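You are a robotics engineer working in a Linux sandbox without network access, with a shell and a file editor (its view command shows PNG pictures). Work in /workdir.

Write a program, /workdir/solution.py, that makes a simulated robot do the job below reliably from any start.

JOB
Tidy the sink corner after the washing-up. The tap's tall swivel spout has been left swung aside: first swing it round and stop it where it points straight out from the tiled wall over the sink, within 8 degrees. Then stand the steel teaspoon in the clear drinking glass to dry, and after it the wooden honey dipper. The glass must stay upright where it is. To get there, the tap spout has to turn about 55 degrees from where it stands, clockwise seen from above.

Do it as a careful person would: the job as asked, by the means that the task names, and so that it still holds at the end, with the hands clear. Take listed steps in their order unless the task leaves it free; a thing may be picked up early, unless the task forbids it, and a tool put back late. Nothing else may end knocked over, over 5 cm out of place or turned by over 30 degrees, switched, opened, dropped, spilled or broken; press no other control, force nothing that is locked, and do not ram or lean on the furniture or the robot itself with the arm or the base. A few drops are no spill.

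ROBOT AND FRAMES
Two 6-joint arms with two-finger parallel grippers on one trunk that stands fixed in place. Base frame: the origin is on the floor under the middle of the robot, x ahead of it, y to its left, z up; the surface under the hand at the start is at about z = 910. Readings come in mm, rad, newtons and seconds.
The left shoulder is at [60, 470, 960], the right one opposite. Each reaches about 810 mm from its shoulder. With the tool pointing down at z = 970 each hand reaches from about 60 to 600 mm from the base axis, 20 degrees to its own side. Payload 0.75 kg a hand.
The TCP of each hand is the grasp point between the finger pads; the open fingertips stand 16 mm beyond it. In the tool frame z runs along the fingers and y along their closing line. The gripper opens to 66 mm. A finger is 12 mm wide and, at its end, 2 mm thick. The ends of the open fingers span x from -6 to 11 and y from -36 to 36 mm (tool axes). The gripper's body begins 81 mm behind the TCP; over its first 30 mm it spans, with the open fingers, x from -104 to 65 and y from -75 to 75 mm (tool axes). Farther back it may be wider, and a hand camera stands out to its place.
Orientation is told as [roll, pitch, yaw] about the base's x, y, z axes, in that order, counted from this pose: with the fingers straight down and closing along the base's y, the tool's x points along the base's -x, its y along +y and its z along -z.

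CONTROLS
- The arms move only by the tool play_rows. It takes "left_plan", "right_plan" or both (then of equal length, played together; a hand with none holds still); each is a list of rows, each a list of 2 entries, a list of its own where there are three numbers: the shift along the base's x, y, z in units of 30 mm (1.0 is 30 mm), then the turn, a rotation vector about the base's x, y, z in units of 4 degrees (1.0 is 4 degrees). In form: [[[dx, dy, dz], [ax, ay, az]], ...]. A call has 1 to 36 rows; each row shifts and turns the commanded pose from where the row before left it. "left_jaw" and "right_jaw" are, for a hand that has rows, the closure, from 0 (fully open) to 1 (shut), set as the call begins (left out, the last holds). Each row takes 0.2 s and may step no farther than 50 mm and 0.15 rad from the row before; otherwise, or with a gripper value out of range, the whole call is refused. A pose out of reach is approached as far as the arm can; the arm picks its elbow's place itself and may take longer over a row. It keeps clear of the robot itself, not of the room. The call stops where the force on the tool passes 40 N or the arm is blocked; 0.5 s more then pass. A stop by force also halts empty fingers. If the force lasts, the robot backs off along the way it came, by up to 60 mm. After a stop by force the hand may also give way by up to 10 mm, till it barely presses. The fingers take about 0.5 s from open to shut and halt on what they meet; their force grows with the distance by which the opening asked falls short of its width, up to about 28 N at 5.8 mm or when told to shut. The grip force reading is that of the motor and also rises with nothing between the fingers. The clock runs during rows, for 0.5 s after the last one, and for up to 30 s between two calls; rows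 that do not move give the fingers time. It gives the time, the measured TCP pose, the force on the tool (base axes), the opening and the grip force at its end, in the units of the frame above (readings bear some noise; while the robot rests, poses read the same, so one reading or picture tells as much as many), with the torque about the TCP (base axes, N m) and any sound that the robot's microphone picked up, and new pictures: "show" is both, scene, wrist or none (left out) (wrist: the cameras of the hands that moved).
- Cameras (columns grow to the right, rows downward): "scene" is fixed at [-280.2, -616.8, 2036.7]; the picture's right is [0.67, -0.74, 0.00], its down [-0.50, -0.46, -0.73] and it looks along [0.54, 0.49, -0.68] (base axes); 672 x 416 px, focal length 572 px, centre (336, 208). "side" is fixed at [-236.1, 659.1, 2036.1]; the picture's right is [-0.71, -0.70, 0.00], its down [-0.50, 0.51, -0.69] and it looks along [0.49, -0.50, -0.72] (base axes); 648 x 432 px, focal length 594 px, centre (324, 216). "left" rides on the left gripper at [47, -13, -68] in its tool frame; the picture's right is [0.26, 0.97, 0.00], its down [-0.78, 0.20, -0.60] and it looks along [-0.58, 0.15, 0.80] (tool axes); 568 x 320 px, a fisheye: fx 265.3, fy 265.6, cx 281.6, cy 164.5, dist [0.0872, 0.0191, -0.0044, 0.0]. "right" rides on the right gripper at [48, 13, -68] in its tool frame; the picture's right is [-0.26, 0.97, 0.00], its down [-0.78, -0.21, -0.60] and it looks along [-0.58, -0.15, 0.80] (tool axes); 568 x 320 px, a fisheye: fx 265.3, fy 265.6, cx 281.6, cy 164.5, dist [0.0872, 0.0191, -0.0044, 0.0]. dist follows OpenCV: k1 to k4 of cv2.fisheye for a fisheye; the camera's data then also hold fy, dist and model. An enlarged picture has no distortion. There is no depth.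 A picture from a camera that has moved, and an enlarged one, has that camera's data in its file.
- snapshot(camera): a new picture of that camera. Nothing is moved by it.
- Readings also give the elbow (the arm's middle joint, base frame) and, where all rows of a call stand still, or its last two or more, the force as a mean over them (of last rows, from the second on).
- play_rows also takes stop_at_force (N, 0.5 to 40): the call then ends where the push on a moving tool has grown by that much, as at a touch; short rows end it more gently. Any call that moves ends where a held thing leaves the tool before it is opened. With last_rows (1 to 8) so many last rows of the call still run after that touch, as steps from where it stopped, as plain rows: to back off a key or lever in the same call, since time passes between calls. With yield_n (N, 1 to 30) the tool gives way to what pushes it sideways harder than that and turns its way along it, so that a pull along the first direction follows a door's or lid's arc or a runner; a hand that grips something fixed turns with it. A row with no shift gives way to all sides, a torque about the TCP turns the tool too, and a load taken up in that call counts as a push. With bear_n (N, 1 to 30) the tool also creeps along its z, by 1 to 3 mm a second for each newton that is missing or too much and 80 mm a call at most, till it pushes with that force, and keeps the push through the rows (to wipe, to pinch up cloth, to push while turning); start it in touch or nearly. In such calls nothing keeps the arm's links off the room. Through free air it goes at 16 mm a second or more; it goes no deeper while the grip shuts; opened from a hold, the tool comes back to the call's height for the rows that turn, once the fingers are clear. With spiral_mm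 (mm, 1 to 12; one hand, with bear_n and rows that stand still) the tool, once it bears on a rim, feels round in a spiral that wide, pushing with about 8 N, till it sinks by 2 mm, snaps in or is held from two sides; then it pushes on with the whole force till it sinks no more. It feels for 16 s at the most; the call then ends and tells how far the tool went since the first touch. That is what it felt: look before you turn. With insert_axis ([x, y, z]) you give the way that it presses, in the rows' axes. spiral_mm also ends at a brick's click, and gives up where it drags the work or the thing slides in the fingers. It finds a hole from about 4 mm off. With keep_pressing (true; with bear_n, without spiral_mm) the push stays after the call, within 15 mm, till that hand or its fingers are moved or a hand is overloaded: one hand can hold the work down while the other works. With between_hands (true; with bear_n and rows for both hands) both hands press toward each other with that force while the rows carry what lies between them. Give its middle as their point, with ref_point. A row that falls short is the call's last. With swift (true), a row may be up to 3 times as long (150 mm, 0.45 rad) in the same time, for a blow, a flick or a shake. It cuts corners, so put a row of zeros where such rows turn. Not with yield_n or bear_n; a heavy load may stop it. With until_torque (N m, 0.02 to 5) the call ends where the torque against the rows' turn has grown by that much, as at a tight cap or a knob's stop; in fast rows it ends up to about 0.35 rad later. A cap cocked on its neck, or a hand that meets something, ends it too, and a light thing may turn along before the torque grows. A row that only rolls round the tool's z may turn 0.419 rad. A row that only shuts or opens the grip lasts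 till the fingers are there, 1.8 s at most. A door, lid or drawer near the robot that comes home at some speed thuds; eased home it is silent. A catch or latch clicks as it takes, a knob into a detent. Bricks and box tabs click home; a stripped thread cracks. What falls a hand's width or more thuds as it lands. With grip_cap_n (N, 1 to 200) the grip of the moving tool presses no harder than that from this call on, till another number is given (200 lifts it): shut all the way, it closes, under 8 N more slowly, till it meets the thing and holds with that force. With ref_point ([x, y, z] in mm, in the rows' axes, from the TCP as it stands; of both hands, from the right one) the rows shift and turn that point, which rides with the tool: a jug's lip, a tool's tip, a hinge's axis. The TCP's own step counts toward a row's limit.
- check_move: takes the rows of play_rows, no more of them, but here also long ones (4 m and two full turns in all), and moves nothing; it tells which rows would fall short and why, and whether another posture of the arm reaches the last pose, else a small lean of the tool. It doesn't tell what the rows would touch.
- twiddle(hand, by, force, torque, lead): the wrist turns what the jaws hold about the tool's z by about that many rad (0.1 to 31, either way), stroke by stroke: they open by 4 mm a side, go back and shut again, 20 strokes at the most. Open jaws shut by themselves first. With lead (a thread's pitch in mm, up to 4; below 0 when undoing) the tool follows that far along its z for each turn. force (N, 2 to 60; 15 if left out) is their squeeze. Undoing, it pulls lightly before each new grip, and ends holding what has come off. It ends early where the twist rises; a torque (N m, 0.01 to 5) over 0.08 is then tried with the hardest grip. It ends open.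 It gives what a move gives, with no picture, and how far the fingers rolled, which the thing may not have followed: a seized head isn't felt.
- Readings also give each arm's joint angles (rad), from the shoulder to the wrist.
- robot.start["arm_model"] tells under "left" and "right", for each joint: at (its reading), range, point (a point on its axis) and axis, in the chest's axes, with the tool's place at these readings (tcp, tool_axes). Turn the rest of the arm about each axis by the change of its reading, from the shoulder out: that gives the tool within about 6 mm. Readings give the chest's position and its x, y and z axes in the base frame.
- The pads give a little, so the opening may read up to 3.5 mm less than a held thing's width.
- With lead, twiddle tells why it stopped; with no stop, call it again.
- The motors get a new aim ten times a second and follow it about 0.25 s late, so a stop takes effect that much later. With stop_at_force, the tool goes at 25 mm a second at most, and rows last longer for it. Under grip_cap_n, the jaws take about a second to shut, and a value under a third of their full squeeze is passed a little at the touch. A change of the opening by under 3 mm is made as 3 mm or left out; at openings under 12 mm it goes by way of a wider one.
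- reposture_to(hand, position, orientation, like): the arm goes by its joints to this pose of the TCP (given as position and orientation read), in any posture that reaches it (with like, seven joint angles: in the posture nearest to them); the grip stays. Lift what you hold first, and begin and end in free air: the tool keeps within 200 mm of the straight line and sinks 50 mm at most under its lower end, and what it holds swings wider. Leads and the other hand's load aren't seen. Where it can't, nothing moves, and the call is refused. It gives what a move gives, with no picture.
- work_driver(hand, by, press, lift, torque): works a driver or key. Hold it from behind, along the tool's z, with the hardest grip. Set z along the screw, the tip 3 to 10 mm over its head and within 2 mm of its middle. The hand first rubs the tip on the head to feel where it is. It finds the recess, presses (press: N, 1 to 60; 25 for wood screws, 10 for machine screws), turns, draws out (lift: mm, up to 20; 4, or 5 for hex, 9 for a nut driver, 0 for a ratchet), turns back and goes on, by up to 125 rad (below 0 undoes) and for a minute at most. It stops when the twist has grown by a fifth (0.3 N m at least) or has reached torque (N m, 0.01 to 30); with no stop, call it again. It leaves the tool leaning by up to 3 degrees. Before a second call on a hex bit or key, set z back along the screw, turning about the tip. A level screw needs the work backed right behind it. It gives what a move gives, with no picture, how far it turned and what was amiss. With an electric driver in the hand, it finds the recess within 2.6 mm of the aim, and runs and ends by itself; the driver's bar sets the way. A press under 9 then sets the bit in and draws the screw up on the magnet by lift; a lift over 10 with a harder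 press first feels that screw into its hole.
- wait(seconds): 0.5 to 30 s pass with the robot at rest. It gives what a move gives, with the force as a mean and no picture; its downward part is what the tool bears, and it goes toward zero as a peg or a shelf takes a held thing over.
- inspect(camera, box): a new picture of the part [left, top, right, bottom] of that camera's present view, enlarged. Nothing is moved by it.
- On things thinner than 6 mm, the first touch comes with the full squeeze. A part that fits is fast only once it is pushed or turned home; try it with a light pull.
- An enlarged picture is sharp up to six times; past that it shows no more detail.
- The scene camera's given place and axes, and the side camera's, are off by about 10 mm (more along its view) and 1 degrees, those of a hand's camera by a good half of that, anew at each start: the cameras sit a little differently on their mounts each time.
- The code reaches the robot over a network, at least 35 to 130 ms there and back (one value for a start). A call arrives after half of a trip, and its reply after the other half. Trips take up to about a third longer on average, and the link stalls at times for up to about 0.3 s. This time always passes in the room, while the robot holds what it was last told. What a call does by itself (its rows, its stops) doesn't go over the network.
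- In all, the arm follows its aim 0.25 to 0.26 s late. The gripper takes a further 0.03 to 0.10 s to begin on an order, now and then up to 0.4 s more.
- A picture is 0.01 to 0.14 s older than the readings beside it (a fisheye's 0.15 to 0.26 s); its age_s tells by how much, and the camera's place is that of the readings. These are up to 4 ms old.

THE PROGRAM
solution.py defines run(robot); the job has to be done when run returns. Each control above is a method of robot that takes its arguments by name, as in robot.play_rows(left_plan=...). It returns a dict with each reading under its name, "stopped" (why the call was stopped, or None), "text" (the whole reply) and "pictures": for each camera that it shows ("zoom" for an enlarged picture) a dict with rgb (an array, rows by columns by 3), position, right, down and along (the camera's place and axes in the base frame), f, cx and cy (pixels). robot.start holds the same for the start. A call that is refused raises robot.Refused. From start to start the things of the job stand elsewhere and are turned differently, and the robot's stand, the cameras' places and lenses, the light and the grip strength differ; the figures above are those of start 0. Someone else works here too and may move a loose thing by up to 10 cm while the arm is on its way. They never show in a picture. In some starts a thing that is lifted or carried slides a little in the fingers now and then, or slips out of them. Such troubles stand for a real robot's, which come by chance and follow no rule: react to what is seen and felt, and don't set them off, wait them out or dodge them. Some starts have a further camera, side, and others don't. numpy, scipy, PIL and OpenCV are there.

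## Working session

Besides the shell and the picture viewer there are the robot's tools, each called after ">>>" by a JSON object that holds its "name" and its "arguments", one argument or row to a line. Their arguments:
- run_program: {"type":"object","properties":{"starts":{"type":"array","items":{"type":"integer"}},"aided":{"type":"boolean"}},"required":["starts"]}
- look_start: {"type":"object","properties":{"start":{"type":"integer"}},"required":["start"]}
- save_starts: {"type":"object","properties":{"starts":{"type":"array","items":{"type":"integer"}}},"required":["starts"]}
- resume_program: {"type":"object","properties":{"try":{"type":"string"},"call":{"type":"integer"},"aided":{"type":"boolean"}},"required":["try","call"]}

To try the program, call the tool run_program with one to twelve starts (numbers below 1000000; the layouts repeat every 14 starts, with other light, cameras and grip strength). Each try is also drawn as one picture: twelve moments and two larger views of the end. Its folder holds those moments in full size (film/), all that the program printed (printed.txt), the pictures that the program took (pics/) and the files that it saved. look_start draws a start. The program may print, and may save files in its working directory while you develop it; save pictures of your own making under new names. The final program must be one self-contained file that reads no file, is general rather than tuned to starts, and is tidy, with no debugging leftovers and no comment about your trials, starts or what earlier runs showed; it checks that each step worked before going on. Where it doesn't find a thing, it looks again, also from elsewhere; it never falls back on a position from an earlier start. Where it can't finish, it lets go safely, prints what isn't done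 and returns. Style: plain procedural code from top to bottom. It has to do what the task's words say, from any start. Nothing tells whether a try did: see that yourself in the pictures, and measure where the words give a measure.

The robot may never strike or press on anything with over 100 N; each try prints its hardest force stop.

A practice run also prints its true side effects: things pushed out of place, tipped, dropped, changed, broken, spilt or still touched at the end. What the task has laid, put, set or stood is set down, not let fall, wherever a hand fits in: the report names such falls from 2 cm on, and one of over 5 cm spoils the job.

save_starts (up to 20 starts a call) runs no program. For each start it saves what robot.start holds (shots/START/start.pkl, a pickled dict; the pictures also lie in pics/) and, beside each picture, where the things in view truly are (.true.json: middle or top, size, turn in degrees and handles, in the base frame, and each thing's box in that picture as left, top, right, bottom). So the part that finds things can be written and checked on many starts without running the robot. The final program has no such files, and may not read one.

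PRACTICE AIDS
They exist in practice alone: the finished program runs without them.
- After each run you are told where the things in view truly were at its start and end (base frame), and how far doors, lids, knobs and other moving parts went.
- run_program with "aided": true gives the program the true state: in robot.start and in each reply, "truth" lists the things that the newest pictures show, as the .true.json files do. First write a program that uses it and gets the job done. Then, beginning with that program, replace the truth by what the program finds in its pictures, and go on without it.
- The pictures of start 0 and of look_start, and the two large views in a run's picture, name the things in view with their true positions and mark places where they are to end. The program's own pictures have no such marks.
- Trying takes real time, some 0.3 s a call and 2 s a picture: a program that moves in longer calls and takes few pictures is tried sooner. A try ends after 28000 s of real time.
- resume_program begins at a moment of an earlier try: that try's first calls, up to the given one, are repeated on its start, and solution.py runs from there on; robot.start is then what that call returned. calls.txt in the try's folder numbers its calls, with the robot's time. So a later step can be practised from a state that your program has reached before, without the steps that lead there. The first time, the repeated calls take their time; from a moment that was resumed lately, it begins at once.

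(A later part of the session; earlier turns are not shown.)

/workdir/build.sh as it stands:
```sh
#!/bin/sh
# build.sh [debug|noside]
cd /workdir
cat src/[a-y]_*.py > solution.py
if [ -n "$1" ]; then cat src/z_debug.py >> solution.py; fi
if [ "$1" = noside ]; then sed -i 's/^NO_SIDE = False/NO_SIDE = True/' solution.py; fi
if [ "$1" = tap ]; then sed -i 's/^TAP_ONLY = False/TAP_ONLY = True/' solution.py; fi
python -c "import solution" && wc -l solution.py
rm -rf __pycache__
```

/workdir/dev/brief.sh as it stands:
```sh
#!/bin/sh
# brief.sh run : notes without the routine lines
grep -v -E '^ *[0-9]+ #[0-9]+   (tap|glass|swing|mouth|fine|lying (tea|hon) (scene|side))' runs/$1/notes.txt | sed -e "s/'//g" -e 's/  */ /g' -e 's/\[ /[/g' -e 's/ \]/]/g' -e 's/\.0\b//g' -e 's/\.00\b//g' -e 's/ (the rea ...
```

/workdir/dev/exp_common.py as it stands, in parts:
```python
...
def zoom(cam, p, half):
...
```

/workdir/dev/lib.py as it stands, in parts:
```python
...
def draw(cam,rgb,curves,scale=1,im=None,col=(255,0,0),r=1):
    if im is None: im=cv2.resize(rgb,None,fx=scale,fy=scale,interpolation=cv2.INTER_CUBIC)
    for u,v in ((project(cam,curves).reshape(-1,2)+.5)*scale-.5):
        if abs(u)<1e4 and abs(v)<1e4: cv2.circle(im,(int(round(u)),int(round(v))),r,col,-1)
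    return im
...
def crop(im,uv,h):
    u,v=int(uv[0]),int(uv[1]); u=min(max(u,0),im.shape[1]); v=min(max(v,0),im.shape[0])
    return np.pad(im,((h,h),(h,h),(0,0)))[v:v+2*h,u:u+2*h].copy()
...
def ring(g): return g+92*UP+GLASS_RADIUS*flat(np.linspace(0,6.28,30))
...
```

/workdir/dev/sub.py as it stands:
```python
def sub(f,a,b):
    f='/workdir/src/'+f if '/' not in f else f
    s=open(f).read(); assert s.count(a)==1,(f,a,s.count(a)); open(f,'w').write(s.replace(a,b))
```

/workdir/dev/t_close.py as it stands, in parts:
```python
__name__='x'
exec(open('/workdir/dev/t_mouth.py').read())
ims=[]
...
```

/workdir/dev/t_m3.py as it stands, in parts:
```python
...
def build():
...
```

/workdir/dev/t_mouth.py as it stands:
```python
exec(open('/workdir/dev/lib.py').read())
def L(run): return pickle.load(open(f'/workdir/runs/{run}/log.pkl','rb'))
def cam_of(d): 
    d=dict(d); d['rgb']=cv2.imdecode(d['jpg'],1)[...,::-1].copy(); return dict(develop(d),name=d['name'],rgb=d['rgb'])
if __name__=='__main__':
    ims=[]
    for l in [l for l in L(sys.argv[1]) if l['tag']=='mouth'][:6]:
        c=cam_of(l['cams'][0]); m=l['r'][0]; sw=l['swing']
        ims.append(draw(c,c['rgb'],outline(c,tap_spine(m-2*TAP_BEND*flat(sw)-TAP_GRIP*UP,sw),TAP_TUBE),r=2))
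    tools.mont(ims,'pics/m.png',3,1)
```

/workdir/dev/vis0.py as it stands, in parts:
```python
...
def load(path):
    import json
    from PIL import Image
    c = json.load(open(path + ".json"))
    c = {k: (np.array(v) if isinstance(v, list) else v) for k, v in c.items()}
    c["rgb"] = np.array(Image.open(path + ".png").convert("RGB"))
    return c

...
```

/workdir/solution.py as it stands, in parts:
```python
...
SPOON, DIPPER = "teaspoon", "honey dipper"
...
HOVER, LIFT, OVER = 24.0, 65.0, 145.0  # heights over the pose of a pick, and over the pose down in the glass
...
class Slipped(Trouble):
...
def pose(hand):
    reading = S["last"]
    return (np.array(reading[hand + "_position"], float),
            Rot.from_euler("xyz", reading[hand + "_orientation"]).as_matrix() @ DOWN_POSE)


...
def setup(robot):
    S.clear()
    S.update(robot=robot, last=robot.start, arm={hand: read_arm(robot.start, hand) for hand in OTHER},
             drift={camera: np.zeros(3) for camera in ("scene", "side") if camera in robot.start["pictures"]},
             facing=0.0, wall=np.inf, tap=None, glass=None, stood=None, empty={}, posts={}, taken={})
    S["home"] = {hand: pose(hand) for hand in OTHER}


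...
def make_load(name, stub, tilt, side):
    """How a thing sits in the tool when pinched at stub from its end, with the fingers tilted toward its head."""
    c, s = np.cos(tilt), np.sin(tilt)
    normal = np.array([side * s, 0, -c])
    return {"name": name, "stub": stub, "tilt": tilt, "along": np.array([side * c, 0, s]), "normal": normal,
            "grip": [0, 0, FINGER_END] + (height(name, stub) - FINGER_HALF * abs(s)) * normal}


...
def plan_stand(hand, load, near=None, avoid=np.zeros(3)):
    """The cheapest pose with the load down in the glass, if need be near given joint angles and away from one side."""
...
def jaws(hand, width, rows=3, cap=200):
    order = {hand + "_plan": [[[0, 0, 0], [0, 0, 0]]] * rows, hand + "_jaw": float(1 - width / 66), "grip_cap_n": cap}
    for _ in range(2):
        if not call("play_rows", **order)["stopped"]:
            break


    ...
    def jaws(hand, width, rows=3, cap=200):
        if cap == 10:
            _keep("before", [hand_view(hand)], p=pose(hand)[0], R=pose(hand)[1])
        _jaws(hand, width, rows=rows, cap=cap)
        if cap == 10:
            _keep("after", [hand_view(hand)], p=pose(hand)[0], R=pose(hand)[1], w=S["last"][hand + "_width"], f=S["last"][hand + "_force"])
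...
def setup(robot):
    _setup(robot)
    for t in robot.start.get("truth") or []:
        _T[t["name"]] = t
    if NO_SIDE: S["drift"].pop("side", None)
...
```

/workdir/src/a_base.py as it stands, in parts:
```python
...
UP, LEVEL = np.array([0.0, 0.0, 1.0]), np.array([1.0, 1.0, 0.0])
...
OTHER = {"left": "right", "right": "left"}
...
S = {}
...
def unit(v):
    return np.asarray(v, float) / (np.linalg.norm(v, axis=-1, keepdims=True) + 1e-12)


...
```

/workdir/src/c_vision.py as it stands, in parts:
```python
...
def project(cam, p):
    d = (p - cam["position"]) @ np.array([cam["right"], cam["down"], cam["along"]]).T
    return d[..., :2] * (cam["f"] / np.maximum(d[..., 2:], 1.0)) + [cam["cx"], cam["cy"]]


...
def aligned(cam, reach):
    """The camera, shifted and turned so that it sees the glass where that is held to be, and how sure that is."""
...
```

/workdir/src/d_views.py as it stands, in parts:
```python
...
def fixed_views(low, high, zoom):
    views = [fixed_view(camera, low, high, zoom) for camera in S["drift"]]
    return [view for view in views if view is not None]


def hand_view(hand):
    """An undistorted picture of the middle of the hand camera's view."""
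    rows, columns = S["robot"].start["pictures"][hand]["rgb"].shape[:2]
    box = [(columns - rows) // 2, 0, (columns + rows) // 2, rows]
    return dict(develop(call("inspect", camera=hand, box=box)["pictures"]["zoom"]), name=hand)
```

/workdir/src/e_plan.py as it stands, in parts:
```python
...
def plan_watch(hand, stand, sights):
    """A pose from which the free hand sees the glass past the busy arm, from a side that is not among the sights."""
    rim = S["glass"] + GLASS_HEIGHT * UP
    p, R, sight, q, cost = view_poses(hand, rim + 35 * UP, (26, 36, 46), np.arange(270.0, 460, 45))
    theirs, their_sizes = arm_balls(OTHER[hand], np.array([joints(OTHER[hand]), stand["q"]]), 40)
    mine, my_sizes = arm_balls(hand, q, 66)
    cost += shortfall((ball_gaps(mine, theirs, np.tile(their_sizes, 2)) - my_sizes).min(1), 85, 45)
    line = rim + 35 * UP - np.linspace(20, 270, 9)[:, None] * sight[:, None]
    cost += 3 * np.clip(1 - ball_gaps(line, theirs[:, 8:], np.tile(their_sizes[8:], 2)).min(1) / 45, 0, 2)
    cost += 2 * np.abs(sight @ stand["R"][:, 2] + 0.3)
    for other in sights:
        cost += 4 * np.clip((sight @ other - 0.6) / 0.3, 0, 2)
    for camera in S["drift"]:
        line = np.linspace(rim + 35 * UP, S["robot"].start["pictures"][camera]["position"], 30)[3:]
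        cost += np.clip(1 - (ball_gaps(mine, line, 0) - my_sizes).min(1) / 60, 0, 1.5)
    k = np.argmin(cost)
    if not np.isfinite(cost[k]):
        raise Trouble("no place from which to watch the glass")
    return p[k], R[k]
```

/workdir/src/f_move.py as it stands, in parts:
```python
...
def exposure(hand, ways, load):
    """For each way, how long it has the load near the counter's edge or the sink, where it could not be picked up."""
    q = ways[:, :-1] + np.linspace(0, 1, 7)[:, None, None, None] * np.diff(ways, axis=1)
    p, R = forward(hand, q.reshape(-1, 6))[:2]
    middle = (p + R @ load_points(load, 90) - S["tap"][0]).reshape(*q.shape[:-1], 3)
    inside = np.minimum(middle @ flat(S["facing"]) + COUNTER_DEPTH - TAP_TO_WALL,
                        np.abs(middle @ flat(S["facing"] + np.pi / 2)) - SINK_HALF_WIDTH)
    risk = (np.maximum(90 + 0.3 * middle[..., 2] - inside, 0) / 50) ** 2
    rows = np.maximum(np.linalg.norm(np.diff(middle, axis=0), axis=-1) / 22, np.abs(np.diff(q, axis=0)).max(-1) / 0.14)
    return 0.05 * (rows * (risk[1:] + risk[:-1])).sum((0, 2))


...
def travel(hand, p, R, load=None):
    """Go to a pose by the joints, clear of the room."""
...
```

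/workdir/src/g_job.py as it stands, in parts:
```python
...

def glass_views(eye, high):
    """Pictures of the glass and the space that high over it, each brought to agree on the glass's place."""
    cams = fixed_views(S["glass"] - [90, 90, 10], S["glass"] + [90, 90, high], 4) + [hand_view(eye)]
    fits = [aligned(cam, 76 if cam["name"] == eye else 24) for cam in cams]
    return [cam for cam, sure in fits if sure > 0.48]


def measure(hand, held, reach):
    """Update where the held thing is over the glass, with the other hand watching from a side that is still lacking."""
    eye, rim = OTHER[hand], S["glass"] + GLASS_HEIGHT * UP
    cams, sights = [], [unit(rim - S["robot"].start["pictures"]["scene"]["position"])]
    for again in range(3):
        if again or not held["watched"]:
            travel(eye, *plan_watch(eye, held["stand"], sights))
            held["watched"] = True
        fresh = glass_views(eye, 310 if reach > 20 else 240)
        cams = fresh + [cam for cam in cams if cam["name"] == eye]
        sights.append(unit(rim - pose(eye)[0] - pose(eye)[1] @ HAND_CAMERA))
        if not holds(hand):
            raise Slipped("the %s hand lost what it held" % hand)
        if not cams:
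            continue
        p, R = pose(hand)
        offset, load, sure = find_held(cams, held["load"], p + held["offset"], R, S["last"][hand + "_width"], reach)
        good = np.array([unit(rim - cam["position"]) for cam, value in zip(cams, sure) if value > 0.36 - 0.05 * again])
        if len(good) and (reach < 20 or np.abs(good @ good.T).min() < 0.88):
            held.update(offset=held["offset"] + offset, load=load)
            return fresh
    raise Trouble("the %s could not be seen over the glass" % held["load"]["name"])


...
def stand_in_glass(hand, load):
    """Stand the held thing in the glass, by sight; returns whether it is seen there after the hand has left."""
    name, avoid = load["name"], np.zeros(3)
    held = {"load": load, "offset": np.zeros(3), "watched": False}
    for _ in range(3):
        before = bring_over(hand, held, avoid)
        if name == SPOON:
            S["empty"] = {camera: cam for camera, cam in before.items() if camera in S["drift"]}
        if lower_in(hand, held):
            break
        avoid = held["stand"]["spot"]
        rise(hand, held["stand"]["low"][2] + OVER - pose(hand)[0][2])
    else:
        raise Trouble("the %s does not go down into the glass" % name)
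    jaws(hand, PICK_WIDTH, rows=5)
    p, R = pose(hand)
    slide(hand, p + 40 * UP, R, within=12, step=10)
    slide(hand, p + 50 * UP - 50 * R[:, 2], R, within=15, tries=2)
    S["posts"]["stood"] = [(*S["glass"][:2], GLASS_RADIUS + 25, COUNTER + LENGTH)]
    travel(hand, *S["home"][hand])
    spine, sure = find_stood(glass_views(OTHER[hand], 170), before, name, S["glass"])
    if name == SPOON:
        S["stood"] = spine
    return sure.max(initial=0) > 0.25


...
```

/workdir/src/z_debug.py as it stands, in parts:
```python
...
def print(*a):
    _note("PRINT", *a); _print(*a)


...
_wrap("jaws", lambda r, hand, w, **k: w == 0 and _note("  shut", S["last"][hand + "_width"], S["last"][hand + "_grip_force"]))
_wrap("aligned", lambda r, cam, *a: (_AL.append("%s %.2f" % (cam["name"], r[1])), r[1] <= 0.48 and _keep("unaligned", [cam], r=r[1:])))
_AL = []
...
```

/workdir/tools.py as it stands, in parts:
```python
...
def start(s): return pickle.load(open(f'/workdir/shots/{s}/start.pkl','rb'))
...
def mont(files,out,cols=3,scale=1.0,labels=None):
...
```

```bash
cd /workdir && cat > dev/t_unal.py <<'EOF'
__name__='x'
exec(open('/workdir/dev/t_mouth.py').read())
ims=[]
for l in L(sys.argv[1]):
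    if l['tag']=='unaligned' and int(sys.argv[2])<=l['k']<=int(sys.argv[3]):
        c=cam_of(l['cams'][0]); S['glass']=l['glass']; m,sure=aligned(c,76 if c['name'] in OTHER else 24)
        im=draw(m,c['rgb'],ring(l['glass']),r=2); uv=project(m,l['glass']+70*UP)
        h=int(105*c['f']/np.linalg.norm(l['glass']-c['position']))
        im=cv2.resize(crop(im,uv,h),(330,330),interpolation=cv2.INTER_AREA); cv2.putText(im,'%d %s %.2f'%(l['k'],c['name'],sure),(20,20),0,0.6,(255,255,0),2); ims.append(im)
tools.mont(ims[:8],'pics/m.png',4,1)
EOF
python dev/t_unal.py 026_start10 337 361; grep -c "could not be seen over" runs/*/printed.txt | grep -v ":0"
```

```text
runs/008_start1/printed.txt:4
runs/016_start34/printed.txt:2
runs/026_start10/printed.txt:2
```

View /workdir/pics/m.png

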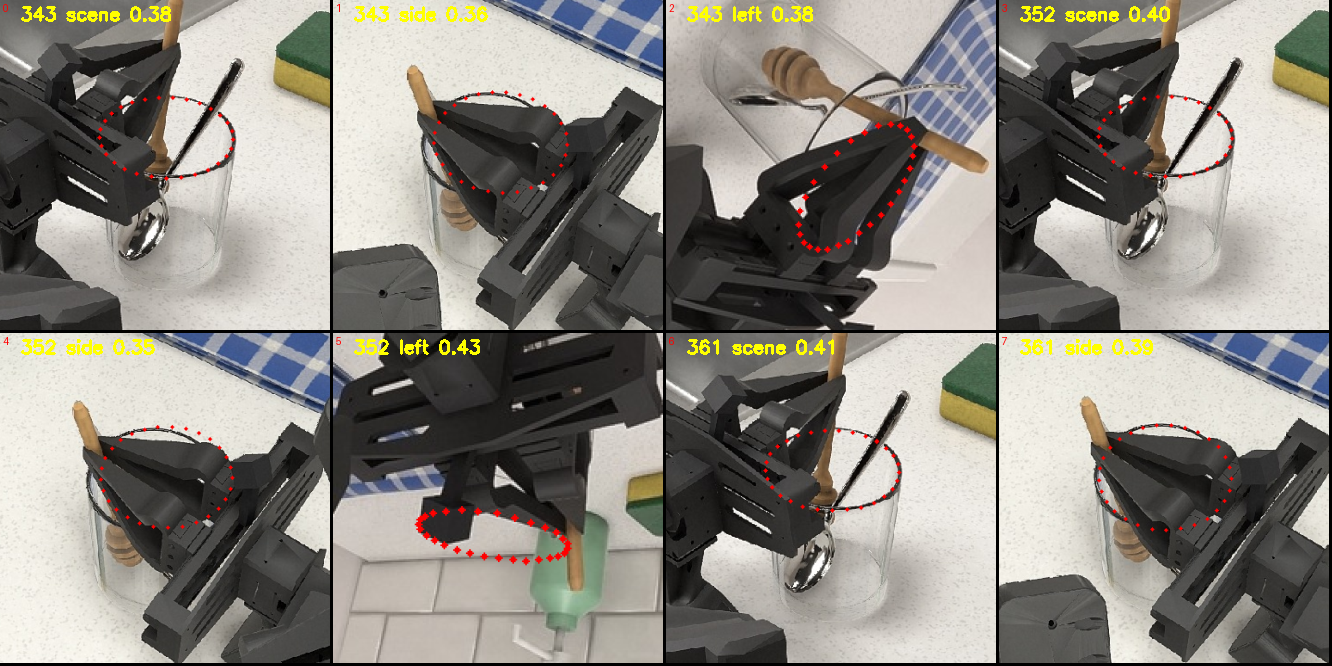

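```bash
cd /workdir && cat > /tmp/s.py <<'EOF'
import json,glob,numpy as np
np.set_printoptions(precision=2,suppress=True,linewidth=200)
for run in ('024_start1015','024_start1019','024_start1021'):
    prev=None; out=[]
    for f in sorted(glob.glob(f'/workdir/runs/{run}/pics/*zoom.json')):
        j=json.load(open(f)); p=np.array(j['position']); a=np.array(j['along'])
        if p[2]>1600: continue
        if prev is not None: out.append('%.1f/%.2f'%(np.linalg.norm(p-prev[0]),np.degrees(np.linalg.norm(a-prev[1]))))
        prev=p,a
    print(run,' '.join(out))
EOF
python /tmp/s.py
```

```text
024_start1015 41.5/0.83 59.6/0.49 488.0/108.22 75.4/1.13 461.2/90.84 1.8/0.08 0.1/0.01 1.0/0.03 0.5/0.02 0.5/0.03 445.5/81.43 91.6/1.50 82.6/91.36 69.6/0.91 9.6/1.21 472.3/86.36 1.9/0.14 0.7/0.03 0.4/0.01 0.5/0.05
024_start1019 49.7/1.19 45.6/0.68 367.4/111.73 61.4/1.60 10.2/1.12 433.9/67.57 1.4/0.12 0.4/0.03 0.4/0.04 1.2/0.05 0.3/0.02 0.5/0.04 502.0/91.13 94.0/1.17 190.0/15.61 119.2/0.15 379.6/44.47 1.5/0.20 0.9/0.04 0.3/0.02 0.8/0.02
024_start1021 52.3/0.22 42.9/0.49 374.1/84.68 87.2/1.66 265.6/48.11 1.4/0.06 0.6/0.05 0.5/0.07 0.3/0.03 0.8/0.10 0.5/0.05 0.9/0.08 57.6/78.14 93.2/1.17 17.1/1.48 123.4/13.85 85.8/2.03 417.2/56.54 1.0/0.10 1.4/0.03 0.4/0.02 0.3/0.02 1.1/0.04 0.2/0.01 0.4/0.05
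```

```bash
cd /workdir && cat > /tmp/e.py <<'EOF'
exec(open('dev/sub.py').read())
sub('g_job.py','''def glass_views(eye, high):
    """Pictures of the glass and the space that high over it, each brought to agree on the glass's place."""
    cams = fixed_views(S["glass"] - [90, 90, 10], S["glass"] + [90, 90, high], 4) + [hand_view(eye)]
    fits = [aligned(cam, 76 if cam["name"] == eye else 24) for cam in cams]
    return [cam for cam, sure in fits if sure > 0.48]
''','''def glass_views(eye, high, known):
    """Pictures of the glass and the space that high over it, each brought to agree on the glass's place.

    The corrected poses of the cameras are kept in known, where they go on serving while the hand hides the glass.
    """
    cams = fixed_views(S["glass"] - [90, 90, 10], S["glass"] + [90, 90, high], 4) + [hand_view(eye)]
    for cam in cams:
        name = cam["name"]
        moved, sure = aligned(dict(cam, **known.get(name, {})), 4 if name in known else 76 if name == eye else 24)
        if sure > 0.48:
            known[name] = {key: moved[key] for key in ("position", "right", "down", "along")}
    return [dict(cam, **known[cam["name"]]) for cam in cams if cam["name"] in known]
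''')
sub('g_job.py','''    cams, sights = [], [unit(rim - S["robot"].start["pictures"]["scene"]["position"])]
    for again in range(3):
        if again or not held["watched"]:
            travel(eye, *plan_watch(eye, held["stand"], sights))
            held["watched"] = True
        fresh = glass_views(eye, 310 if reach > 20 else 240)
''','''    cams, sights = [], [unit(rim - S["robot"].start["pictures"]["scene"]["position"])]
    if reach > 10:
        held["known"] = {}
    for again in range(3):
        if again or not held["watched"]:
            travel(eye, *plan_watch(eye, held["stand"], sights))
            held["watched"] = True
            held["known"].pop(eye, None)
        fresh = glass_views(eye, 310 if reach > 20 else 240, held["known"])
''')
sub('g_job.py','glass_views(OTHER[hand], 170)','glass_views(OTHER[hand], 170, {})')
EOF
python /tmp/e.py; grep -n "risk" src/f_move.py
export OMP_NUM_THREADS=1; sed -i 's/risk = (np.maximum(90 + 0.3 \* middle\[..., 2\] - inside, 0) \/ 50) \*\* 2/risk = (np.maximum(70 + 0.8 * middle[..., 2] - inside, 0) \/ 70) ** 2/' src/f_move.py; python dev/t_route2.py 0 1 2 5 6 8 9 10 11 13 | sed 's/\. */ /g; s/\[ */[/g; s/ \]/]/g'
```

```text
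58:    risk = (np.maximum(90 + 0.3 * middle[..., 2] - inside, 0) / 50) ** 2
60:    return 0.05 * (rows * (risk[1:] + risk[:-1])).sum((0, 2))
0 right 4 glass [438 -77] [278 -127 77] [302 -152 77] [330 -186 77] [338 -195 76] [338 -189 76] [341 -177 80] [349 -163 92] [365 -149 114] [386 -141 141] [410 -139 170] [430 -143 194] [439 -132 203] [439 -90 203]
1 left 4 glass [358 22] [268 5 78] [269 -31 80] [268 -65 78] [276 -67 84] [286 -69 91] [298 -70 99] [311 -69 108] [324 -67 116] [336 -64 124] [347 -59 132] [355 -54 139] [361 -50 146] [364 -46 153] [365 -44 160] [364 -43 167] [363 -44 175] [361 -45 183] [359 -47 191] [358 -48 198] [359 -35 202] [359 7 202]
2 right 3 glass [271 40] [283 -106 78] [316 -101 79] [367 -101 79] [403 -106 78] [404 -98 84] [404 -90 90] [403 -80 98] [401 -70 107] [396 -59 115] [389 -49 123] [379 -37 131] [366 -26 139] [351 -14 148] [334 -1 157] [317 11 167] [302 21 178] [288 31 188] [276 38 198]
5 right 3 glass [548 -1] [320 -164 76] [343 -169 95] [377 -183 124] [410 -205 154] [433 -226 179] [442 -225 182] [447 -204 173] [453 -176 164] [461 -144 157] [469 -110 155] [479 -77 158] [491 -49 166] [505 -28 176] [520 -14 187] [533 -6 196] [544 -2 202]
6 left 3 glass [569 3] [305 -51 76] [322 -50 73] [345 -48 72] [373 -46 74] [405 -42 81] [437 -38 94] [467 -35 113] [493 -32 135] [512 -31 158] [526 -31 179] [535 -31 196] [546 -20 203] [566 9 203]
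8 right 4 glass [455 -24] [317 -23 78] [319 -57 80] [318 -93 78] [322 -93 78] [328 -93 78] [335 -93 80] [345 -92 84] [356 -90 92] [369 -88 103] [384 -86 118] [400 -85 135] [417 -86 154] [432 -88 172] [446 -91 189] [456 -94 202] [458 -60 202] [456 -24 202]
9 right 4 glass [503 -9] [282 -50 77] [305 -77 96] [330 -114 120] [346 -124 124] [371 -123 116] [404 -122 112] [444 -121 114] [484 -120 125] [518 -115 144] [542 -106 165] [556 -95 184] [562 -85 198] [555 -69 203] [527 -35 203] [503 -10 203]
10 right 3 glass [484 -88] [299 -125 76] [329 -123 100] [358 -125 126] [366 -127 130] [375 -130 135] [385 -133 141] [395 -137 147] [404 -140 153] [413 -142 158] [421 -143 162] [429 -141 165] [437 -136 168] [445 -129 172] [453 -121 177] [462 -112 182] [469 -104 188] [477 -96 194] [483 -90 199]
11 right 3 glass [352 31] [346 -141 78] [363 -172 97] [381 -213 121] [386 -220 125] [390 -207 119] [395 -190 114] [401 -170 111] [407 -145 113] [411 -117 120] [411 -85 133] [404 -53 150] [391 -22 167] [375 4 183] [359 25 197]
13 left 3 glass [586 61] [282 -14 76] [301 -13 74] [328 -12 74] [362 -10 77] [400 -6 86] [438 -2 100] [475 3 120] [506 8 143] [530 12 166] [547 15 186] [559 16 202] [578 49 202]
```

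>>> {"name": "save_starts", "arguments": {
  "starts": [66]
}}

```text
shots/66: start.pkl, pics/000_scene.true.json, pics/000_right.true.json, pics/000_left.true.json, pics/000_side.true.json
```

```bash
cd /workdir && cp -r src src_bak_026 && cat > dev/exp_slip.py <<'EOF'
import pickle,sys,subprocess
st=pickle.load(open('/workdir/shots/66/start.pkl','rb'))
import numpy as np
def plain(x):
    if isinstance(x,dict): return {k:plain(v) for k,v in x.items()}
    return np.array(x).tolist() if not isinstance(x,str) else x
subprocess.run('./build.sh')
open('solution.py','a').write('''
np.set_printoptions(precision=0, suppress=True)
def run(robot):
    robot.start.setdefault("arm_model", %r)
    robot.start.setdefault("pictures", {})
    for k, v in %r.items(): robot.start.setdefault(k, v)
    setup(robot)
    g = np.array([468., -80, 910])
    S.update(wall=830., tap=(np.array([778, 346, 910.]), np.pi), glass=g, posts={"glass": [(g[0], g[1], 40, 1002)],
             DIPPER: [(x, -160, 14, 934) for x in (370, 400, 430, 460, 500)]})
    load = make_load(SPOON, 40, np.radians(20), 1)
    st = plan_stand("right", load)
    print("from", pose("right")[0], S["last"]["right_width"])
    global call
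    def call(name, **args):
        if name == "play_rows": args["show"] = "both"
        r = getattr(robot, name)(**args)
        if "left_position" in r: S["last"] = r
        print(r["time_s"], r["stopped"], pose("right")[0], r["right_width"], [(t["centre"], t.get("tilt"), t["yaw"]) for t in r.get("truth") or [] if t["name"] == SPOON])
        return r
    try:
        travel("right", st["low"] + OVER * UP, st["R"], load)
    except Trouble as e:
        print(e)
    jaws("right", 0, rows=2)
''' % (plain(st['arm_model']), {k:plain(st[k]) for k in ('chest position','chest axes')}))
EOF
ls shots | tr '\n' ' '; python dev/exp_slip.py
```

```text
0 1 10 11 12 13 14 15 16 17 18 19 2 20 21 22 23 24 25 26 27 28 29 3 30 31 32 33 4 5 6 66 7 8 9 1437 solution.py
```

>>> {"name": "resume_program", "arguments": {
  "try": "026_start66",
  "call": 73,
  "aided": true
}}

```text
start 66: the program ran to its end; ended at 82 s after 2 calls; force stops 0; side effects: none; picture: runs/028_start66/film.png
truly, at the start (base frame, mm): tap spout middle [733.0, 281.0, 1182.0], turned to 55.0 degrees (shut 0.0, open 60.0); teaspoon middle [282.0, -126.0, 917.0], turned 4.0 degrees; tumbler middle [484.0, -88.0, 956.0], turned 82.0 degrees; honey dipper middle [452.0, -167.0, 922.0], turned 173.0 degrees; tea towel middle [488.0, -373.0, 913.0], its own corners [[313.0, -271.0, 911.0], [316.0, -276.0, 913.0], [322.0, -274.0, 914.0], [327.0, -274.0, 916.0]], 27% lying open; mini oven temperature dial middle [411.0, 784.0, 1102.0], turned to 0.0 degrees (shut 0.0, open 270.0); mini oven timer dial middle [411.0, 784.0, 1004.0], turned to 0.0 degrees (shut 0.0, open 270.0)
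truly, at the end (base frame, mm): tap spout middle [700.0, 342.0, 1182.0], turned to 2.2 degrees (shut 0.0, open 60.0); teaspoon middle [323.0, -183.0, 917.0], turned 55.0 degrees; tumbler middle [484.0, -88.0, 956.0], turned 82.0 degrees; honey dipper middle [488.0, -222.0, 922.0], turned -147.0 degrees; tea towel middle [488.0, -373.0, 913.0], its own corners [[313.0, -271.0, 911.0], [316.0, -276.0, 913.0], [322.0, -274.0, 914.0], [327.0, -274.0, 916.0]], 27% lying open; mini oven temperature dial middle [411.0, 784.0, 1102.0], turned to 0.0 degrees (shut 0.0, open 270.0); mini oven timer dial middle [411.0, 784.0, 1004.0], turned to 0.0 degrees (shut 0.0, open 270.0); sponge middle [708.0, -55.0, 926.0]; washing-up liquid pump middle [753.0, -195.0, 1059.0], slid to -0.0 (shut 0.0, open 13.0); washing-up liquid bottle middle [768.0, -195.0, 968.0], turned -90.0 degrees
truly, parts that move: tap spout turns from 0 (shut) to 60 (open) degrees: 55 at the start, 2.2 to 55 on the way, 2.2 at the end; mini oven temperature dial turns from 0 (shut) to 270 (open) degrees: 0 at the start, 0 to 0 on the way, 0 at the end; mini oven timer dial turns from 0 (shut) to 270 (open) degrees: 0 at the start, 0 to 0 on the way, 0 at the end; tap lever turns from 0 (shut) to 40 (open) degrees: 0 at the start, 0 to 0 on the way, 0 at the end; washing-up liquid pump slides from 0 (shut) to 13 (open) mm: -0 at the start, -0 to -0 on the way, -0 at the end; sink unit cupboard door turns from 0 (shut) to 94 (open) degrees: 0 at the start, 0 to 0 on the way, 0 at the end
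from [ 228. -122.  989.] 6.8
81.0 stopped in row 7 (right hand): the held thing left the tool; the commanded pose is now the measured one [ 345. -186. 1038.] 0.0 [([323.0, -183.0, 917.0], 0, 55.0)]
the right hand lost what it held
82.1 None [ 345. -186. 1038.] 0.0 [([323.0, -183.0, 917.0], 0, 55.0)]
```

```bash
cd /workdir && ./build.sh debug
```

```text
1573 solution.py
```

>>> {"name": "run_program", "arguments": {
  "starts": [10,34,56,64,65,67],
  "aided": true
}}

```text
start 10: the program ran to its end; ended at 367 s after 370 calls; force stops 0; side effects: none; picture: runs/029_start10/film.png
truly, at the start (base frame, mm): tap spout middle [733.0, 281.0, 1182.0], turned to 55.0 degrees (shut 0.0, open 60.0); teaspoon middle [282.0, -126.0, 917.0], turned 4.0 degrees; tumbler middle [484.0, -88.0, 956.0], turned 82.0 degrees; honey dipper middle [452.0, -167.0, 922.0], turned 173.0 degrees; tea towel middle [488.0, -373.0, 913.0], its own corners [[313.0, -271.0, 911.0], [316.0, -276.0, 913.0], [322.0, -274.0, 914.0], [327.0, -274.0, 916.0]], 27% lying open; mini oven temperature dial middle [411.0, 784.0, 1102.0], turned to 0.0 degrees (shut 0.0, open 270.0); mini oven timer dial middle [411.0, 784.0, 1004.0], turned to 0.0 degrees (shut 0.0, open 270.0)
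truly, at the end (base frame, mm): tap spout middle [700.0, 343.0, 1182.0], turned to 1.5 degrees (shut 0.0, open 60.0); teaspoon middle [490.0, -72.0, 979.0], turned -148.0 degrees; tumbler middle [484.0, -88.0, 956.0], turned 82.0 degrees; honey dipper middle [507.0, -76.0, 990.0], turned -134.0 degrees; tea towel middle [488.0, -373.0, 913.0], its own corners [[313.0, -271.0, 911.0], [316.0, -276.0, 913.0], [322.0, -274.0, 914.0], [327.0, -274.0, 916.0]], 27% lying open; mini oven temperature dial middle [411.0, 784.0, 1102.0], turned to 0.0 degrees (shut 0.0, open 270.0); mini oven timer dial middle [411.0, 784.0, 1004.0], turned to 0.0 degrees (shut 0.0, open 270.0)
truly, parts that move: tap spout turns from 0 (shut) to 60 (open) degrees: 55 at the start, 1.5 to 55.1 on the way, 1.5 at the end; mini oven temperature dial turns from 0 (shut) to 270 (open) degrees: 0 at the start, 0 to 0 on the way, 0 at the end; mini oven timer dial turns from 0 (shut) to 270 (open) degrees: 0 at the start, 0 to 0 on the way, 0 at the end; tap lever turns from 0 (shut) to 40 (open) degrees: 0 at the start, 0 to 0 on the way, 0 at the end; washing-up liquid pump slides from 0 (shut) to 13 (open) mm: -0 at the start, -0 to -0 on the way, -0 at the end; sink unit cupboard door turns from 0 (shut) to 94 (open) degrees: 0 at the start, 0 to 0 on the way, 0 at the end
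Done.

start 34: the program ran to its end; ended at 303 s after 322 calls; force stops 0; side effects: none; picture: runs/029_start34/film.png
truly, at the start (base frame, mm): tap spout middle [733.0, 281.0, 1182.0], turned to 55.0 degrees (shut 0.0, open 60.0); teaspoon middle [314.0, -37.0, 917.0], turned -123.0 degrees; tumbler middle [569.0, 3.0, 956.0], turned -81.0 degrees; honey dipper middle [474.0, -196.0, 922.0], turned 6.0 degrees; tea towel middle [488.0, -373.0, 913.0], its own corners [[313.0, -271.0, 911.0], [316.0, -276.0, 913.0], [322.0, -274.0, 914.0], [327.0, -274.0, 916.0]], 27% lying open; mini oven temperature dial middle [411.0, 784.0, 1102.0], turned to 0.0 degrees (shut 0.0, open 270.0)
truly, at the end (base frame, mm): tap spout middle [700.0, 347.0, 1182.0], turned to -1.4 degrees (shut 0.0, open 60.0); teaspoon middle [570.0, -10.0, 977.0], turned 95.0 degrees; tumbler middle [569.0, 3.0, 956.0], turned -81.0 degrees; honey dipper middle [547.0, -20.0, 987.0], turned 70.0 degrees; tea towel middle [488.0, -373.0, 913.0], its own corners [[313.0, -271.0, 911.0], [316.0, -276.0, 913.0], [322.0, -274.0, 914.0], [327.0, -274.0, 916.0]], 27% lying open; mini oven temperature dial middle [411.0, 784.0, 1102.0], turned to 0.0 degrees (shut 0.0, open 270.0)
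truly, parts that move: tap spout turns from 0 (shut) to 60 (open) degrees: 55 at the start, -1.4 to 55.1 on the way, -1.4 at the end; mini oven temperature dial turns from 0 (shut) to 270 (open) degrees: 0 at the start, 0 to 0 on the way, 0 at the end; tap lever turns from 0 (shut) to 40 (open) degrees: 0 at the start, 0 to 0 on the way, 0 at the end; washing-up liquid pump slides from 0 (shut) to 13 (open) mm: -0 at the start, -0 to -0 on the way, -0 at the end; sink unit cupboard door turns from 0 (shut) to 94 (open) degrees: 0 at the start, 0 to 0 on the way, 0 at the end
Done.

start 56: the program ran to its end; ended at 264 s after 296 calls; force stops 0; side effects: none; picture: runs/029_start56/film.png
truly, at the start (base frame, mm): tap spout middle [733.0, 231.0, 1182.0], turned to 55.0 degrees (shut 0.0, open 60.0); teaspoon middle [283.0, -112.0, 917.0], turned -109.0 degrees; tumbler middle [438.0, -77.0, 956.0], turned -24.0 degrees; honey dipper middle [435.0, -266.0, 922.0], turned -173.0 degrees; mini oven temperature dial middle [411.0, 733.0, 1102.0], turned to 0.0 degrees (shut 0.0, open 270.0); tea towel middle [488.0, -423.0, 913.0], its own corners [[313.0, -321.0, 911.0], [316.0, -326.0, 913.0], [322.0, -324.0, 914.0], [327.0, -324.0, 916.0]], 27% lying open; mini oven timer dial middle [411.0, 733.0, 1004.0], turned to 0.0 degrees (shut 0.0, open 270.0)
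truly, at the end (base frame, mm): tap spout middle [700.0, 298.0, 1182.0], turned to -2.2 degrees (shut 0.0, open 60.0); teaspoon middle [435.0, -64.0, 977.0], turned -87.0 degrees; tumbler middle [438.0, -77.0, 956.0], turned -25.0 degrees; honey dipper middle [453.0, -54.0, 990.0], turned -103.0 degrees; mini oven temperature dial middle [411.0, 733.0, 1102.0], turned to 0.0 degrees (shut 0.0, open 270.0); tea towel middle [488.0, -423.0, 913.0], its own corners [[313.0, -321.0, 911.0], [316.0, -326.0, 913.0], [322.0, -324.0, 914.0], [327.0, -324.0, 916.0]], 27% lying open; mini oven timer dial middle [411.0, 733.0, 1004.0], turned to 0.0 degrees (shut 0.0, open 270.0)
truly, parts that move: tap spout turns from 0 (shut) to 60 (open) degrees: 55 at the start, -2.2 to 55.1 on the way, -2.2 at the end; mini oven temperature dial turns from 0 (shut) to 270 (open) degrees: 0 at the start, 0 to 0 on the way, 0 at the end; mini oven timer dial turns from 0 (shut) to 270 (open) degrees: 0 at the start, 0 to 0 on the way, 0 at the end; tap lever turns from 0 (shut) to 40 (open) degrees: 0 at the start, 0 to 0 on the way, 0 at the end; washing-up liquid pump slides from 0 (shut) to 13 (open) mm: -0 at the start, -0 to -0 on the way, -0 at the end
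Done.

start 64: the program ran to its end; ended at 302 s after 315 calls; force stops 0; side effects: none; picture: runs/029_start64/film.png
truly, at the start (base frame, mm): tap spout middle [733.0, 231.0, 1182.0], turned to 55.0 degrees (shut 0.0, open 60.0); teaspoon middle [294.0, -25.0, 917.0], turned 6.0 degrees; tumbler middle [455.0, -24.0, 956.0], turned 44.0 degrees; honey dipper middle [399.0, -233.0, 922.0], turned 50.0 degrees; tea towel middle [488.0, -423.0, 913.0], its own corners [[313.0, -321.0, 911.0], [316.0, -326.0, 913.0], [322.0, -324.0, 914.0], [327.0, -324.0, 916.0]], 27% lying open; mini oven timer dial middle [411.0, 733.0, 1004.0], turned to 0.0 degrees (shut 0.0, open 270.0)
truly, at the end (base frame, mm): tap spout middle [700.0, 291.0, 1182.0], turned to 3.3 degrees (shut 0.0, open 60.0); teaspoon middle [460.0, -12.0, 977.0], turned -123.0 degrees; tumbler middle [455.0, -24.0, 956.0], turned 44.0 degrees; honey dipper middle [473.0, -6.0, 989.0], turned -100.0 degrees; tea towel middle [488.0, -423.0, 913.0], its own corners [[313.0, -321.0, 911.0], [316.0, -326.0, 913.0], [322.0, -324.0, 914.0], [327.0, -324.0, 916.0]], 27% lying open; mini oven timer dial middle [411.0, 733.0, 1004.0], turned to 0.0 degrees (shut 0.0, open 270.0)
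truly, parts that move: tap spout turns from 0 (shut) to 60 (open) degrees: 55 at the start, 3.3 to 55.1 on the way, 3.3 at the end; mini oven timer dial turns from 0 (shut) to 270 (open) degrees: 0 at the start, 0 to 0 on the way, 0 at the end; tap lever turns from 0 (shut) to 40 (open) degrees: 0 at the start, 0 to 0 on the way, 0 at the end; washing-up liquid pump slides from 0 (shut) to 13 (open) mm: -0 at the start, -0 to -0 on the way, -0 at the end; sink unit cupboard door turns from 0 (shut) to 94 (open) degrees: 0 at the start, 0 to 0 on the way, 0 at the end
Done.

start 65: the program ran to its end; ended at 376 s after 438 calls; force stops 0; side effects: none; picture: runs/029_start65/film.png
truly, at the start (base frame, mm): tap spout middle [733.0, 281.0, 1182.0], turned to 55.0 degrees (shut 0.0, open 60.0); teaspoon middle [312.0, -31.0, 917.0], turned -163.0 degrees; tumbler middle [503.0, -9.0, 956.0], turned -1.0 degrees; honey dipper middle [395.0, -106.0, 922.0], turned -10.0 degrees; tea towel middle [488.0, -373.0, 913.0], its own corners [[313.0, -271.0, 911.0], [316.0, -276.0, 913.0], [322.0, -274.0, 914.0], [327.0, -274.0, 916.0]], 27% lying open; mini oven temperature dial middle [411.0, 784.0, 1102.0], turned to 0.0 degrees (shut 0.0, open 270.0); mini oven timer dial middle [411.0, 784.0, 1004.0], turned to 0.0 degrees (shut 0.0, open 270.0)
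truly, at the end (base frame, mm): tap spout middle [700.0, 347.0, 1182.0], turned to -1.4 degrees (shut 0.0, open 60.0); teaspoon middle [517.0, -8.0, 978.0], turned -165.0 degrees; tumbler middle [504.0, -7.0, 956.0], turned -2.0 degrees; honey dipper middle [481.0, 10.0, 986.0], turned -14.0 degrees; tea towel middle [488.0, -373.0, 913.0], its own corners [[313.0, -271.0, 911.0], [316.0, -276.0, 913.0], [322.0, -274.0, 914.0], [327.0, -274.0, 916.0]], 27% lying open; mini oven temperature dial middle [411.0, 784.0, 1102.0], turned to 0.0 degrees (shut 0.0, open 270.0); mini oven timer dial middle [411.0, 784.0, 1004.0], turned to 0.0 degrees (shut 0.0, open 270.0)
truly, parts that move: tap spout turns from 0 (shut) to 60 (open) degrees: 55 at the start, -2.9 to 55 on the way, -1.4 at the end; mini oven temperature dial turns from 0 (shut) to 270 (open) degrees: 0 at the start, 0 to 0 on the way, 0 at the end; mini oven timer dial turns from 0 (shut) to 270 (open) degrees: 0 at the start, 0 to 0 on the way, 0 at the end; tap lever turns from 0 (shut) to 40 (open) degrees: 0 at the start, 0 to 0 on the way, 0 at the end; washing-up liquid pump slides from 0 (shut) to 13 (open) mm: -0 at the start, -0 to -0 on the way, -0 at the end
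Done.

start 67: the program ran to its end; ended at 457 s after 461 calls; force stops 0; side effects: none; picture: runs/029_start67/film.png
truly, at the start (base frame, mm): tap spout middle [733.0, 281.0, 1182.0], turned to 55.0 degrees (shut 0.0, open 60.0); teaspoon middle [369.0, -137.0, 917.0], turned -169.0 degrees; tumbler middle [352.0, 31.0, 956.0], turned 19.0 degrees; honey dipper middle [521.0, -162.0, 922.0], turned -134.0 degrees; tea towel middle [488.0, -373.0, 913.0], its own corners [[313.0, -271.0, 911.0], [316.0, -276.0, 913.0], [322.0, -274.0, 914.0], [327.0, -274.0, 916.0]], 27% lying open; mini oven temperature dial middle [411.0, 784.0, 1102.0], turned to 0.0 degrees (shut 0.0, open 270.0); mini oven timer dial middle [411.0, 784.0, 1004.0], turned to 0.0 degrees (shut 0.0, open 270.0)
truly, at the end (base frame, mm): tap spout middle [700.0, 346.0, 1182.0], turned to -0.8 degrees (shut 0.0, open 60.0); teaspoon middle [361.0, 41.0, 977.0], turned -151.0 degrees; tumbler middle [352.0, 31.0, 956.0], turned 19.0 degrees; honey dipper middle [377.0, 19.0, 990.0], turned 155.0 degrees; tea towel middle [488.0, -372.0, 913.0], its own corners [[316.0, -269.0, 911.0], [317.0, -273.0, 913.0], [324.0, -271.0, 914.0], [330.0, -270.0, 916.0]], 26% lying open; mini oven temperature dial middle [411.0, 784.0, 1102.0], turned to 0.0 degrees (shut 0.0, open 270.0); mini oven timer dial middle [411.0, 784.0, 1004.0], turned to 0.0 degrees (shut 0.0, open 270.0)
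truly, parts that move: tap spout turns from 0 (shut) to 60 (open) degrees: 55 at the start, -0.8 to 55.1 on the way, -0.8 at the end; mini oven temperature dial turns from 0 (shut) to 270 (open) degrees: 0 at the start, 0 to 0 on the way, 0 at the end; mini oven timer dial turns from 0 (shut) to 270 (open) degrees: 0 at the start, 0 to 0 on the way, 0 at the end; tap lever turns from 0 (shut) to 40 (open) degrees: 0 at the start, 0 to 0 on the way, 0 at the end; washing-up liquid pump slides from 0 (shut) to 13 (open) mm: -0 at the start, -0 to -0 on the way, -0 at the end; sink unit cupboard door turns from 0 (shut) to 94 (open) degrees: 0 at the start, 0 to 0 on the way, 0 at the end
Trying again: the right hand lost what it held
Trying again: the fingers missed the teaspoon
Done.
```

```bash
cd /workdir && dev/brief.sh 029_start67 150 | sed -n '/PLAN/,$p' | grep -v "held\|sink" | head -26; echo; dev/brief.sh 029_start65 215 | sed -n '/PLAN honey/,$p' | grep -vE "lying|touch" | head -30
```

```text
 37 #45 PLAN teaspoon right cost 0.75 tilt 15 side -1 stub 40 roll 0 lay None
 54 #47 lying tea right err [19.2 -8.1] 2 sure 0.50
 60 #53 lying tea right close err [15.3 -6.5] 2 sure 0.55
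 74 #70 touch [-0.4 -0.1 -2.1] [1.3, -0.4, 2.9]
 76 #71 shut 1.30 28.60
 88 #85 PLAN teaspoon right cost 1.50 tilt 5 side -1 stub 40 roll 0 lay None
 105 #88 lying tea right err [11.5 -13.2] 3 sure 0.53
 111 #95 lying tea right close err [7.7 -10.8] 8 sure 0.57
 122 #107 touch [0.2 0.6 1.1] [-0.3, 1.7, 12]
 124 #108 shut 0 27.80
 124 #108 PRINT Trying again: the fingers missed the teaspoon
 137 #124 PLAN teaspoon right cost 2.78 tilt 5 side -1 stub 40 roll 0 lay None
 154 #127 lying tea right err [12.1 -16.7] 5 sure 0.57
 160 #133 lying tea right close err [4.6 -12.5] 7 sure 0.59
 162 #136 lying tea right close err [4.6 -10.8] 5 sure 0.60
 175 #151 touch [0.6 0.4 1.1] [3, 1.1, 11.4]
 177 #152 shut 7.10 28.80
 191 #165 SPOT [-4.5 -1.5 0.] lean 14@20 err 2 pitch 16 short [4.9] room [16.3] cost 0.93
 263 #259 STOOD [scene 0.78, side 0.80, left 0.78] [48. 26. 28.] hd -146 mid [6.9 4.2 68.5] true [12. 4. 67.] tilt 53 yaw -159 z [917, 1037]
 274 #272 PLAN honey dipper right cost 5.55 tilt -10.03 side 1 stub 72 roll 0 lay (array([404.9, -166.8, 910.]), np.float64(-2.748893571891069))
 287 #275 lying hon right err [-11.2 -9.6] 3 sure 0.81
 292 #280 lying hon right close err [-12.9 -3.9] 2 sure 0.58
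 304 #294 touch [-0. 0.4 -1.6] [-9.3, -4.2, 3.9]
 305 #295 shut 6 28.70
 323 #313 touch [1. 1.2 0.4] [1.3, 2.2, 8]
 327 #316 LAID

 189 #214 PLAN honey dipper right cost 0.91 tilt 15 side 1 stub 26 roll 0 lay None
 225 #238 shut 7.30 33.60
 242 #251 held 7.30 [scene 0.48, side 0.37, left 0.84] sure [38. 68.] d [4.5 -5.4 1.8] stub 13.10 turn 6 tip [17.1 -30.7 133.7] mid [26.5 -19.2 202.3] true [24. -19. 205.] tilt 88 yaw 172 z [1044, 1187]
 242 #251 STOOD [] [28. 51.] hd -51 mid [-27.3 6.7 72.4] true [12. 5. 67.] tilt 53 yaw -156 z [917, 1038]
 242 #251 SPOT [10.5 0. 0.] lean 9@20 err 6 pitch 17 short [0.] room [5.1] cost 0.69
 250 #256 sink 12 [0.2 0.2 -2.7] [14.9, 8, 4.4]
 250 #263 held 7.30 [scene 0.41, side 0.33, left 0.79] sure [86.] d [0.1 -1.2 -0.1] stub 11.66 turn 1 tip [12.5 -2.9 104.6] mid [22.3 2.1 173.9] true [19. 5. 179.] tilt 93 yaw 145 z [1018, 1161]
 250 #270 held 7.30 [scene 0.42, side 0.33, left 0.80] sure [85.] d [1. -2.2 -1.3] stub 10.37 turn 0 tip [13.6 -5.3 102.] mid [23.2 -0.1 171.3] true [19. 5. 179.] tilt 93 yaw 145 z [1018, 1160]
 256 #279 held 7.30 [scene 0.48, side 0.32, left 0.77] sure [20. 84.] d [1. 3.4 1.3] stub 10.46 turn 3 tip [15.5 -2.1 104.] mid [23.9 4.6 173.3] true [17. 9. 180.] tilt 94 yaw 142 z [1019, 1161]
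 262 #291 held 7.30 [scene 0.45, side 0.32, left 0.80] sure [81.] d [-1.4 -3.8 -0.5] stub 8.81 turn 0 tip [9.8 -4.1 103.3] mid [19.7 -0.3 172.7] true [15. 8. 183.] tilt 96 yaw 138 z [1022, 1164]
 281 #312 sink 5 [0.2 0.1 -0.4] [3.2, 1.8, 6.5]
 281 #319 held 7.30 [scene 0.36, side 0.38, left 0.76] sure [76.] d [-1.1 2.4 2.6] stub 7.31 turn 3 tip [12.3 12.1 35.8] mid [20.8 10.8 105.4] true [17. 11. 114.] tilt 98 yaw 131 z [952, 1095]
 288 #326 sink 4 [0. -0.5 1.1] [3.3, 3, 5.9]
 288 #333 held 7.30 [scene 0.52, side 0.35, left 0.77] sure [20. 78.] d [-3. -3.6 -0.5] stub 13.91 turn 5 tip [8.1 13.6 14.8] mid [17.1 6.9 84.] true [16. 6. 86.] tilt 98 yaw 131 z [925, 1068]
 292 #335 sink 4 [-0.9 -0.2 -0.1] [-2.3, 0.5, 5.2]
 292 #342 held 7.30 [scene 0.53, side 0.30, left 0.80] sure [40. 83.] d [2.4 3. -0.4] stub 16.70 turn 8 tip [-0.9 26.5 12.9] mid [15.2 14.1 80.] true [17. 6. 79.] tilt 98 yaw 131 z [917, 1061]
 307 #353 held 7.30 [scene 0.79, side 0.34, left 0.84] sure [57. 62.] d [-2.5 3.5 -11.3] stub 25.34 turn 5 tip [1.6 6.9 158.2] mid [-3.1 22.5 226.4] true [-3. 14. 226.] tilt 91 yaw -62 z [1065, 1207]
 307 #353 STOOD [] [48. 30.] hd -161 mid [9.5 0.1 67.3] true [13. -1. 68.] tilt 55 yaw -165 z [916, 1039]
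 307 #353 SPOT [0. 9. 0.] lean 14@100 err 2 pitch 12 short [0.] room [2.9] cost 0.69
 316 #358 sink 12 [0.3 1. 0.8] [7.5, 14.5, 5.6]
 319 #369 held 7.30 [scene 0.74, side 0.24, left 0.79] sure [47. 66.] d [6.3 -0.6 5.3] stub 23.63 turn 4 tip [0.3 4.6 114.9] mid [1.2 22.7 182.7] true [-2. 16. 181.] tilt 90 yaw -68 z [1020, 1162]
 323 #378 held 7.30 [scene 0.75, side 0.27, left 0.79] sure [68. 84.] d [-0.4 -7.4 0.1] stub 24.35 turn 4 tip [2.4 8.8 115.4] mid [-2.3 20.8 184.4] true [-6. 18. 182.] tilt 94 yaw -46 z [1021, 1164]
 342 #400 sink 5 [-0.5 -0.4 -0.1] [2, 3.5, 6.6]
 342 #407 held 7.30 [scene 0.80, side 0.22, left 0.74] sure [67. 72.] d [-0.3 -1.5 -2.2] stub 26.30 turn 3 tip [-0.4 18.1 33.8] mid [-5.4 23.7 103.5] true [-7. 20. 102.] tilt 96 yaw -31 z [940, 1084]
 350 #415 sink 4 blocked [-0.7 -0. 4.] [3.3, 4.4, 9.5]
 350 #422 held 7.30 [scene 0.72, side 0.28, left 0.55] sure [63. 76.] d [-1.7 -0.3 2.6] stub 23.75 turn 3 tip [3.6 10.5 12.1] mid [-4.8 18.2 81.3] true [-7. 17. 81.] tilt 97 yaw -29 z [919, 1063]
 366 #435 STOOD [scene 0.77, side 0.38, left 0.79] [77. 76.] hd -21 mid [-20.7 19.7 76.5] true [-23. 17. 76.] tilt 112 yaw -14 z [916, 1056]
 376 #438 PRINT Done.
 376 #438 END real 842 cpu 81 rss 358 true [13. -1. 68.] tilt 55 yaw -165 z [916, 1039] glass [504, -7] | true [-23. 17. 76.] tilt 112 yaw -14 z [916, 1056]
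```

```bash
cd /workdir && cp -r src src_bak_029 && ./build.sh && awk 'length>120' solution.py | wc -l && cp solution.py sol_030_clean.py.txt && md5sum solution.py
```

```text
1437 solution.py
0
1e6d5444d6496a109634a23dc4d57eb5  solution.py
```

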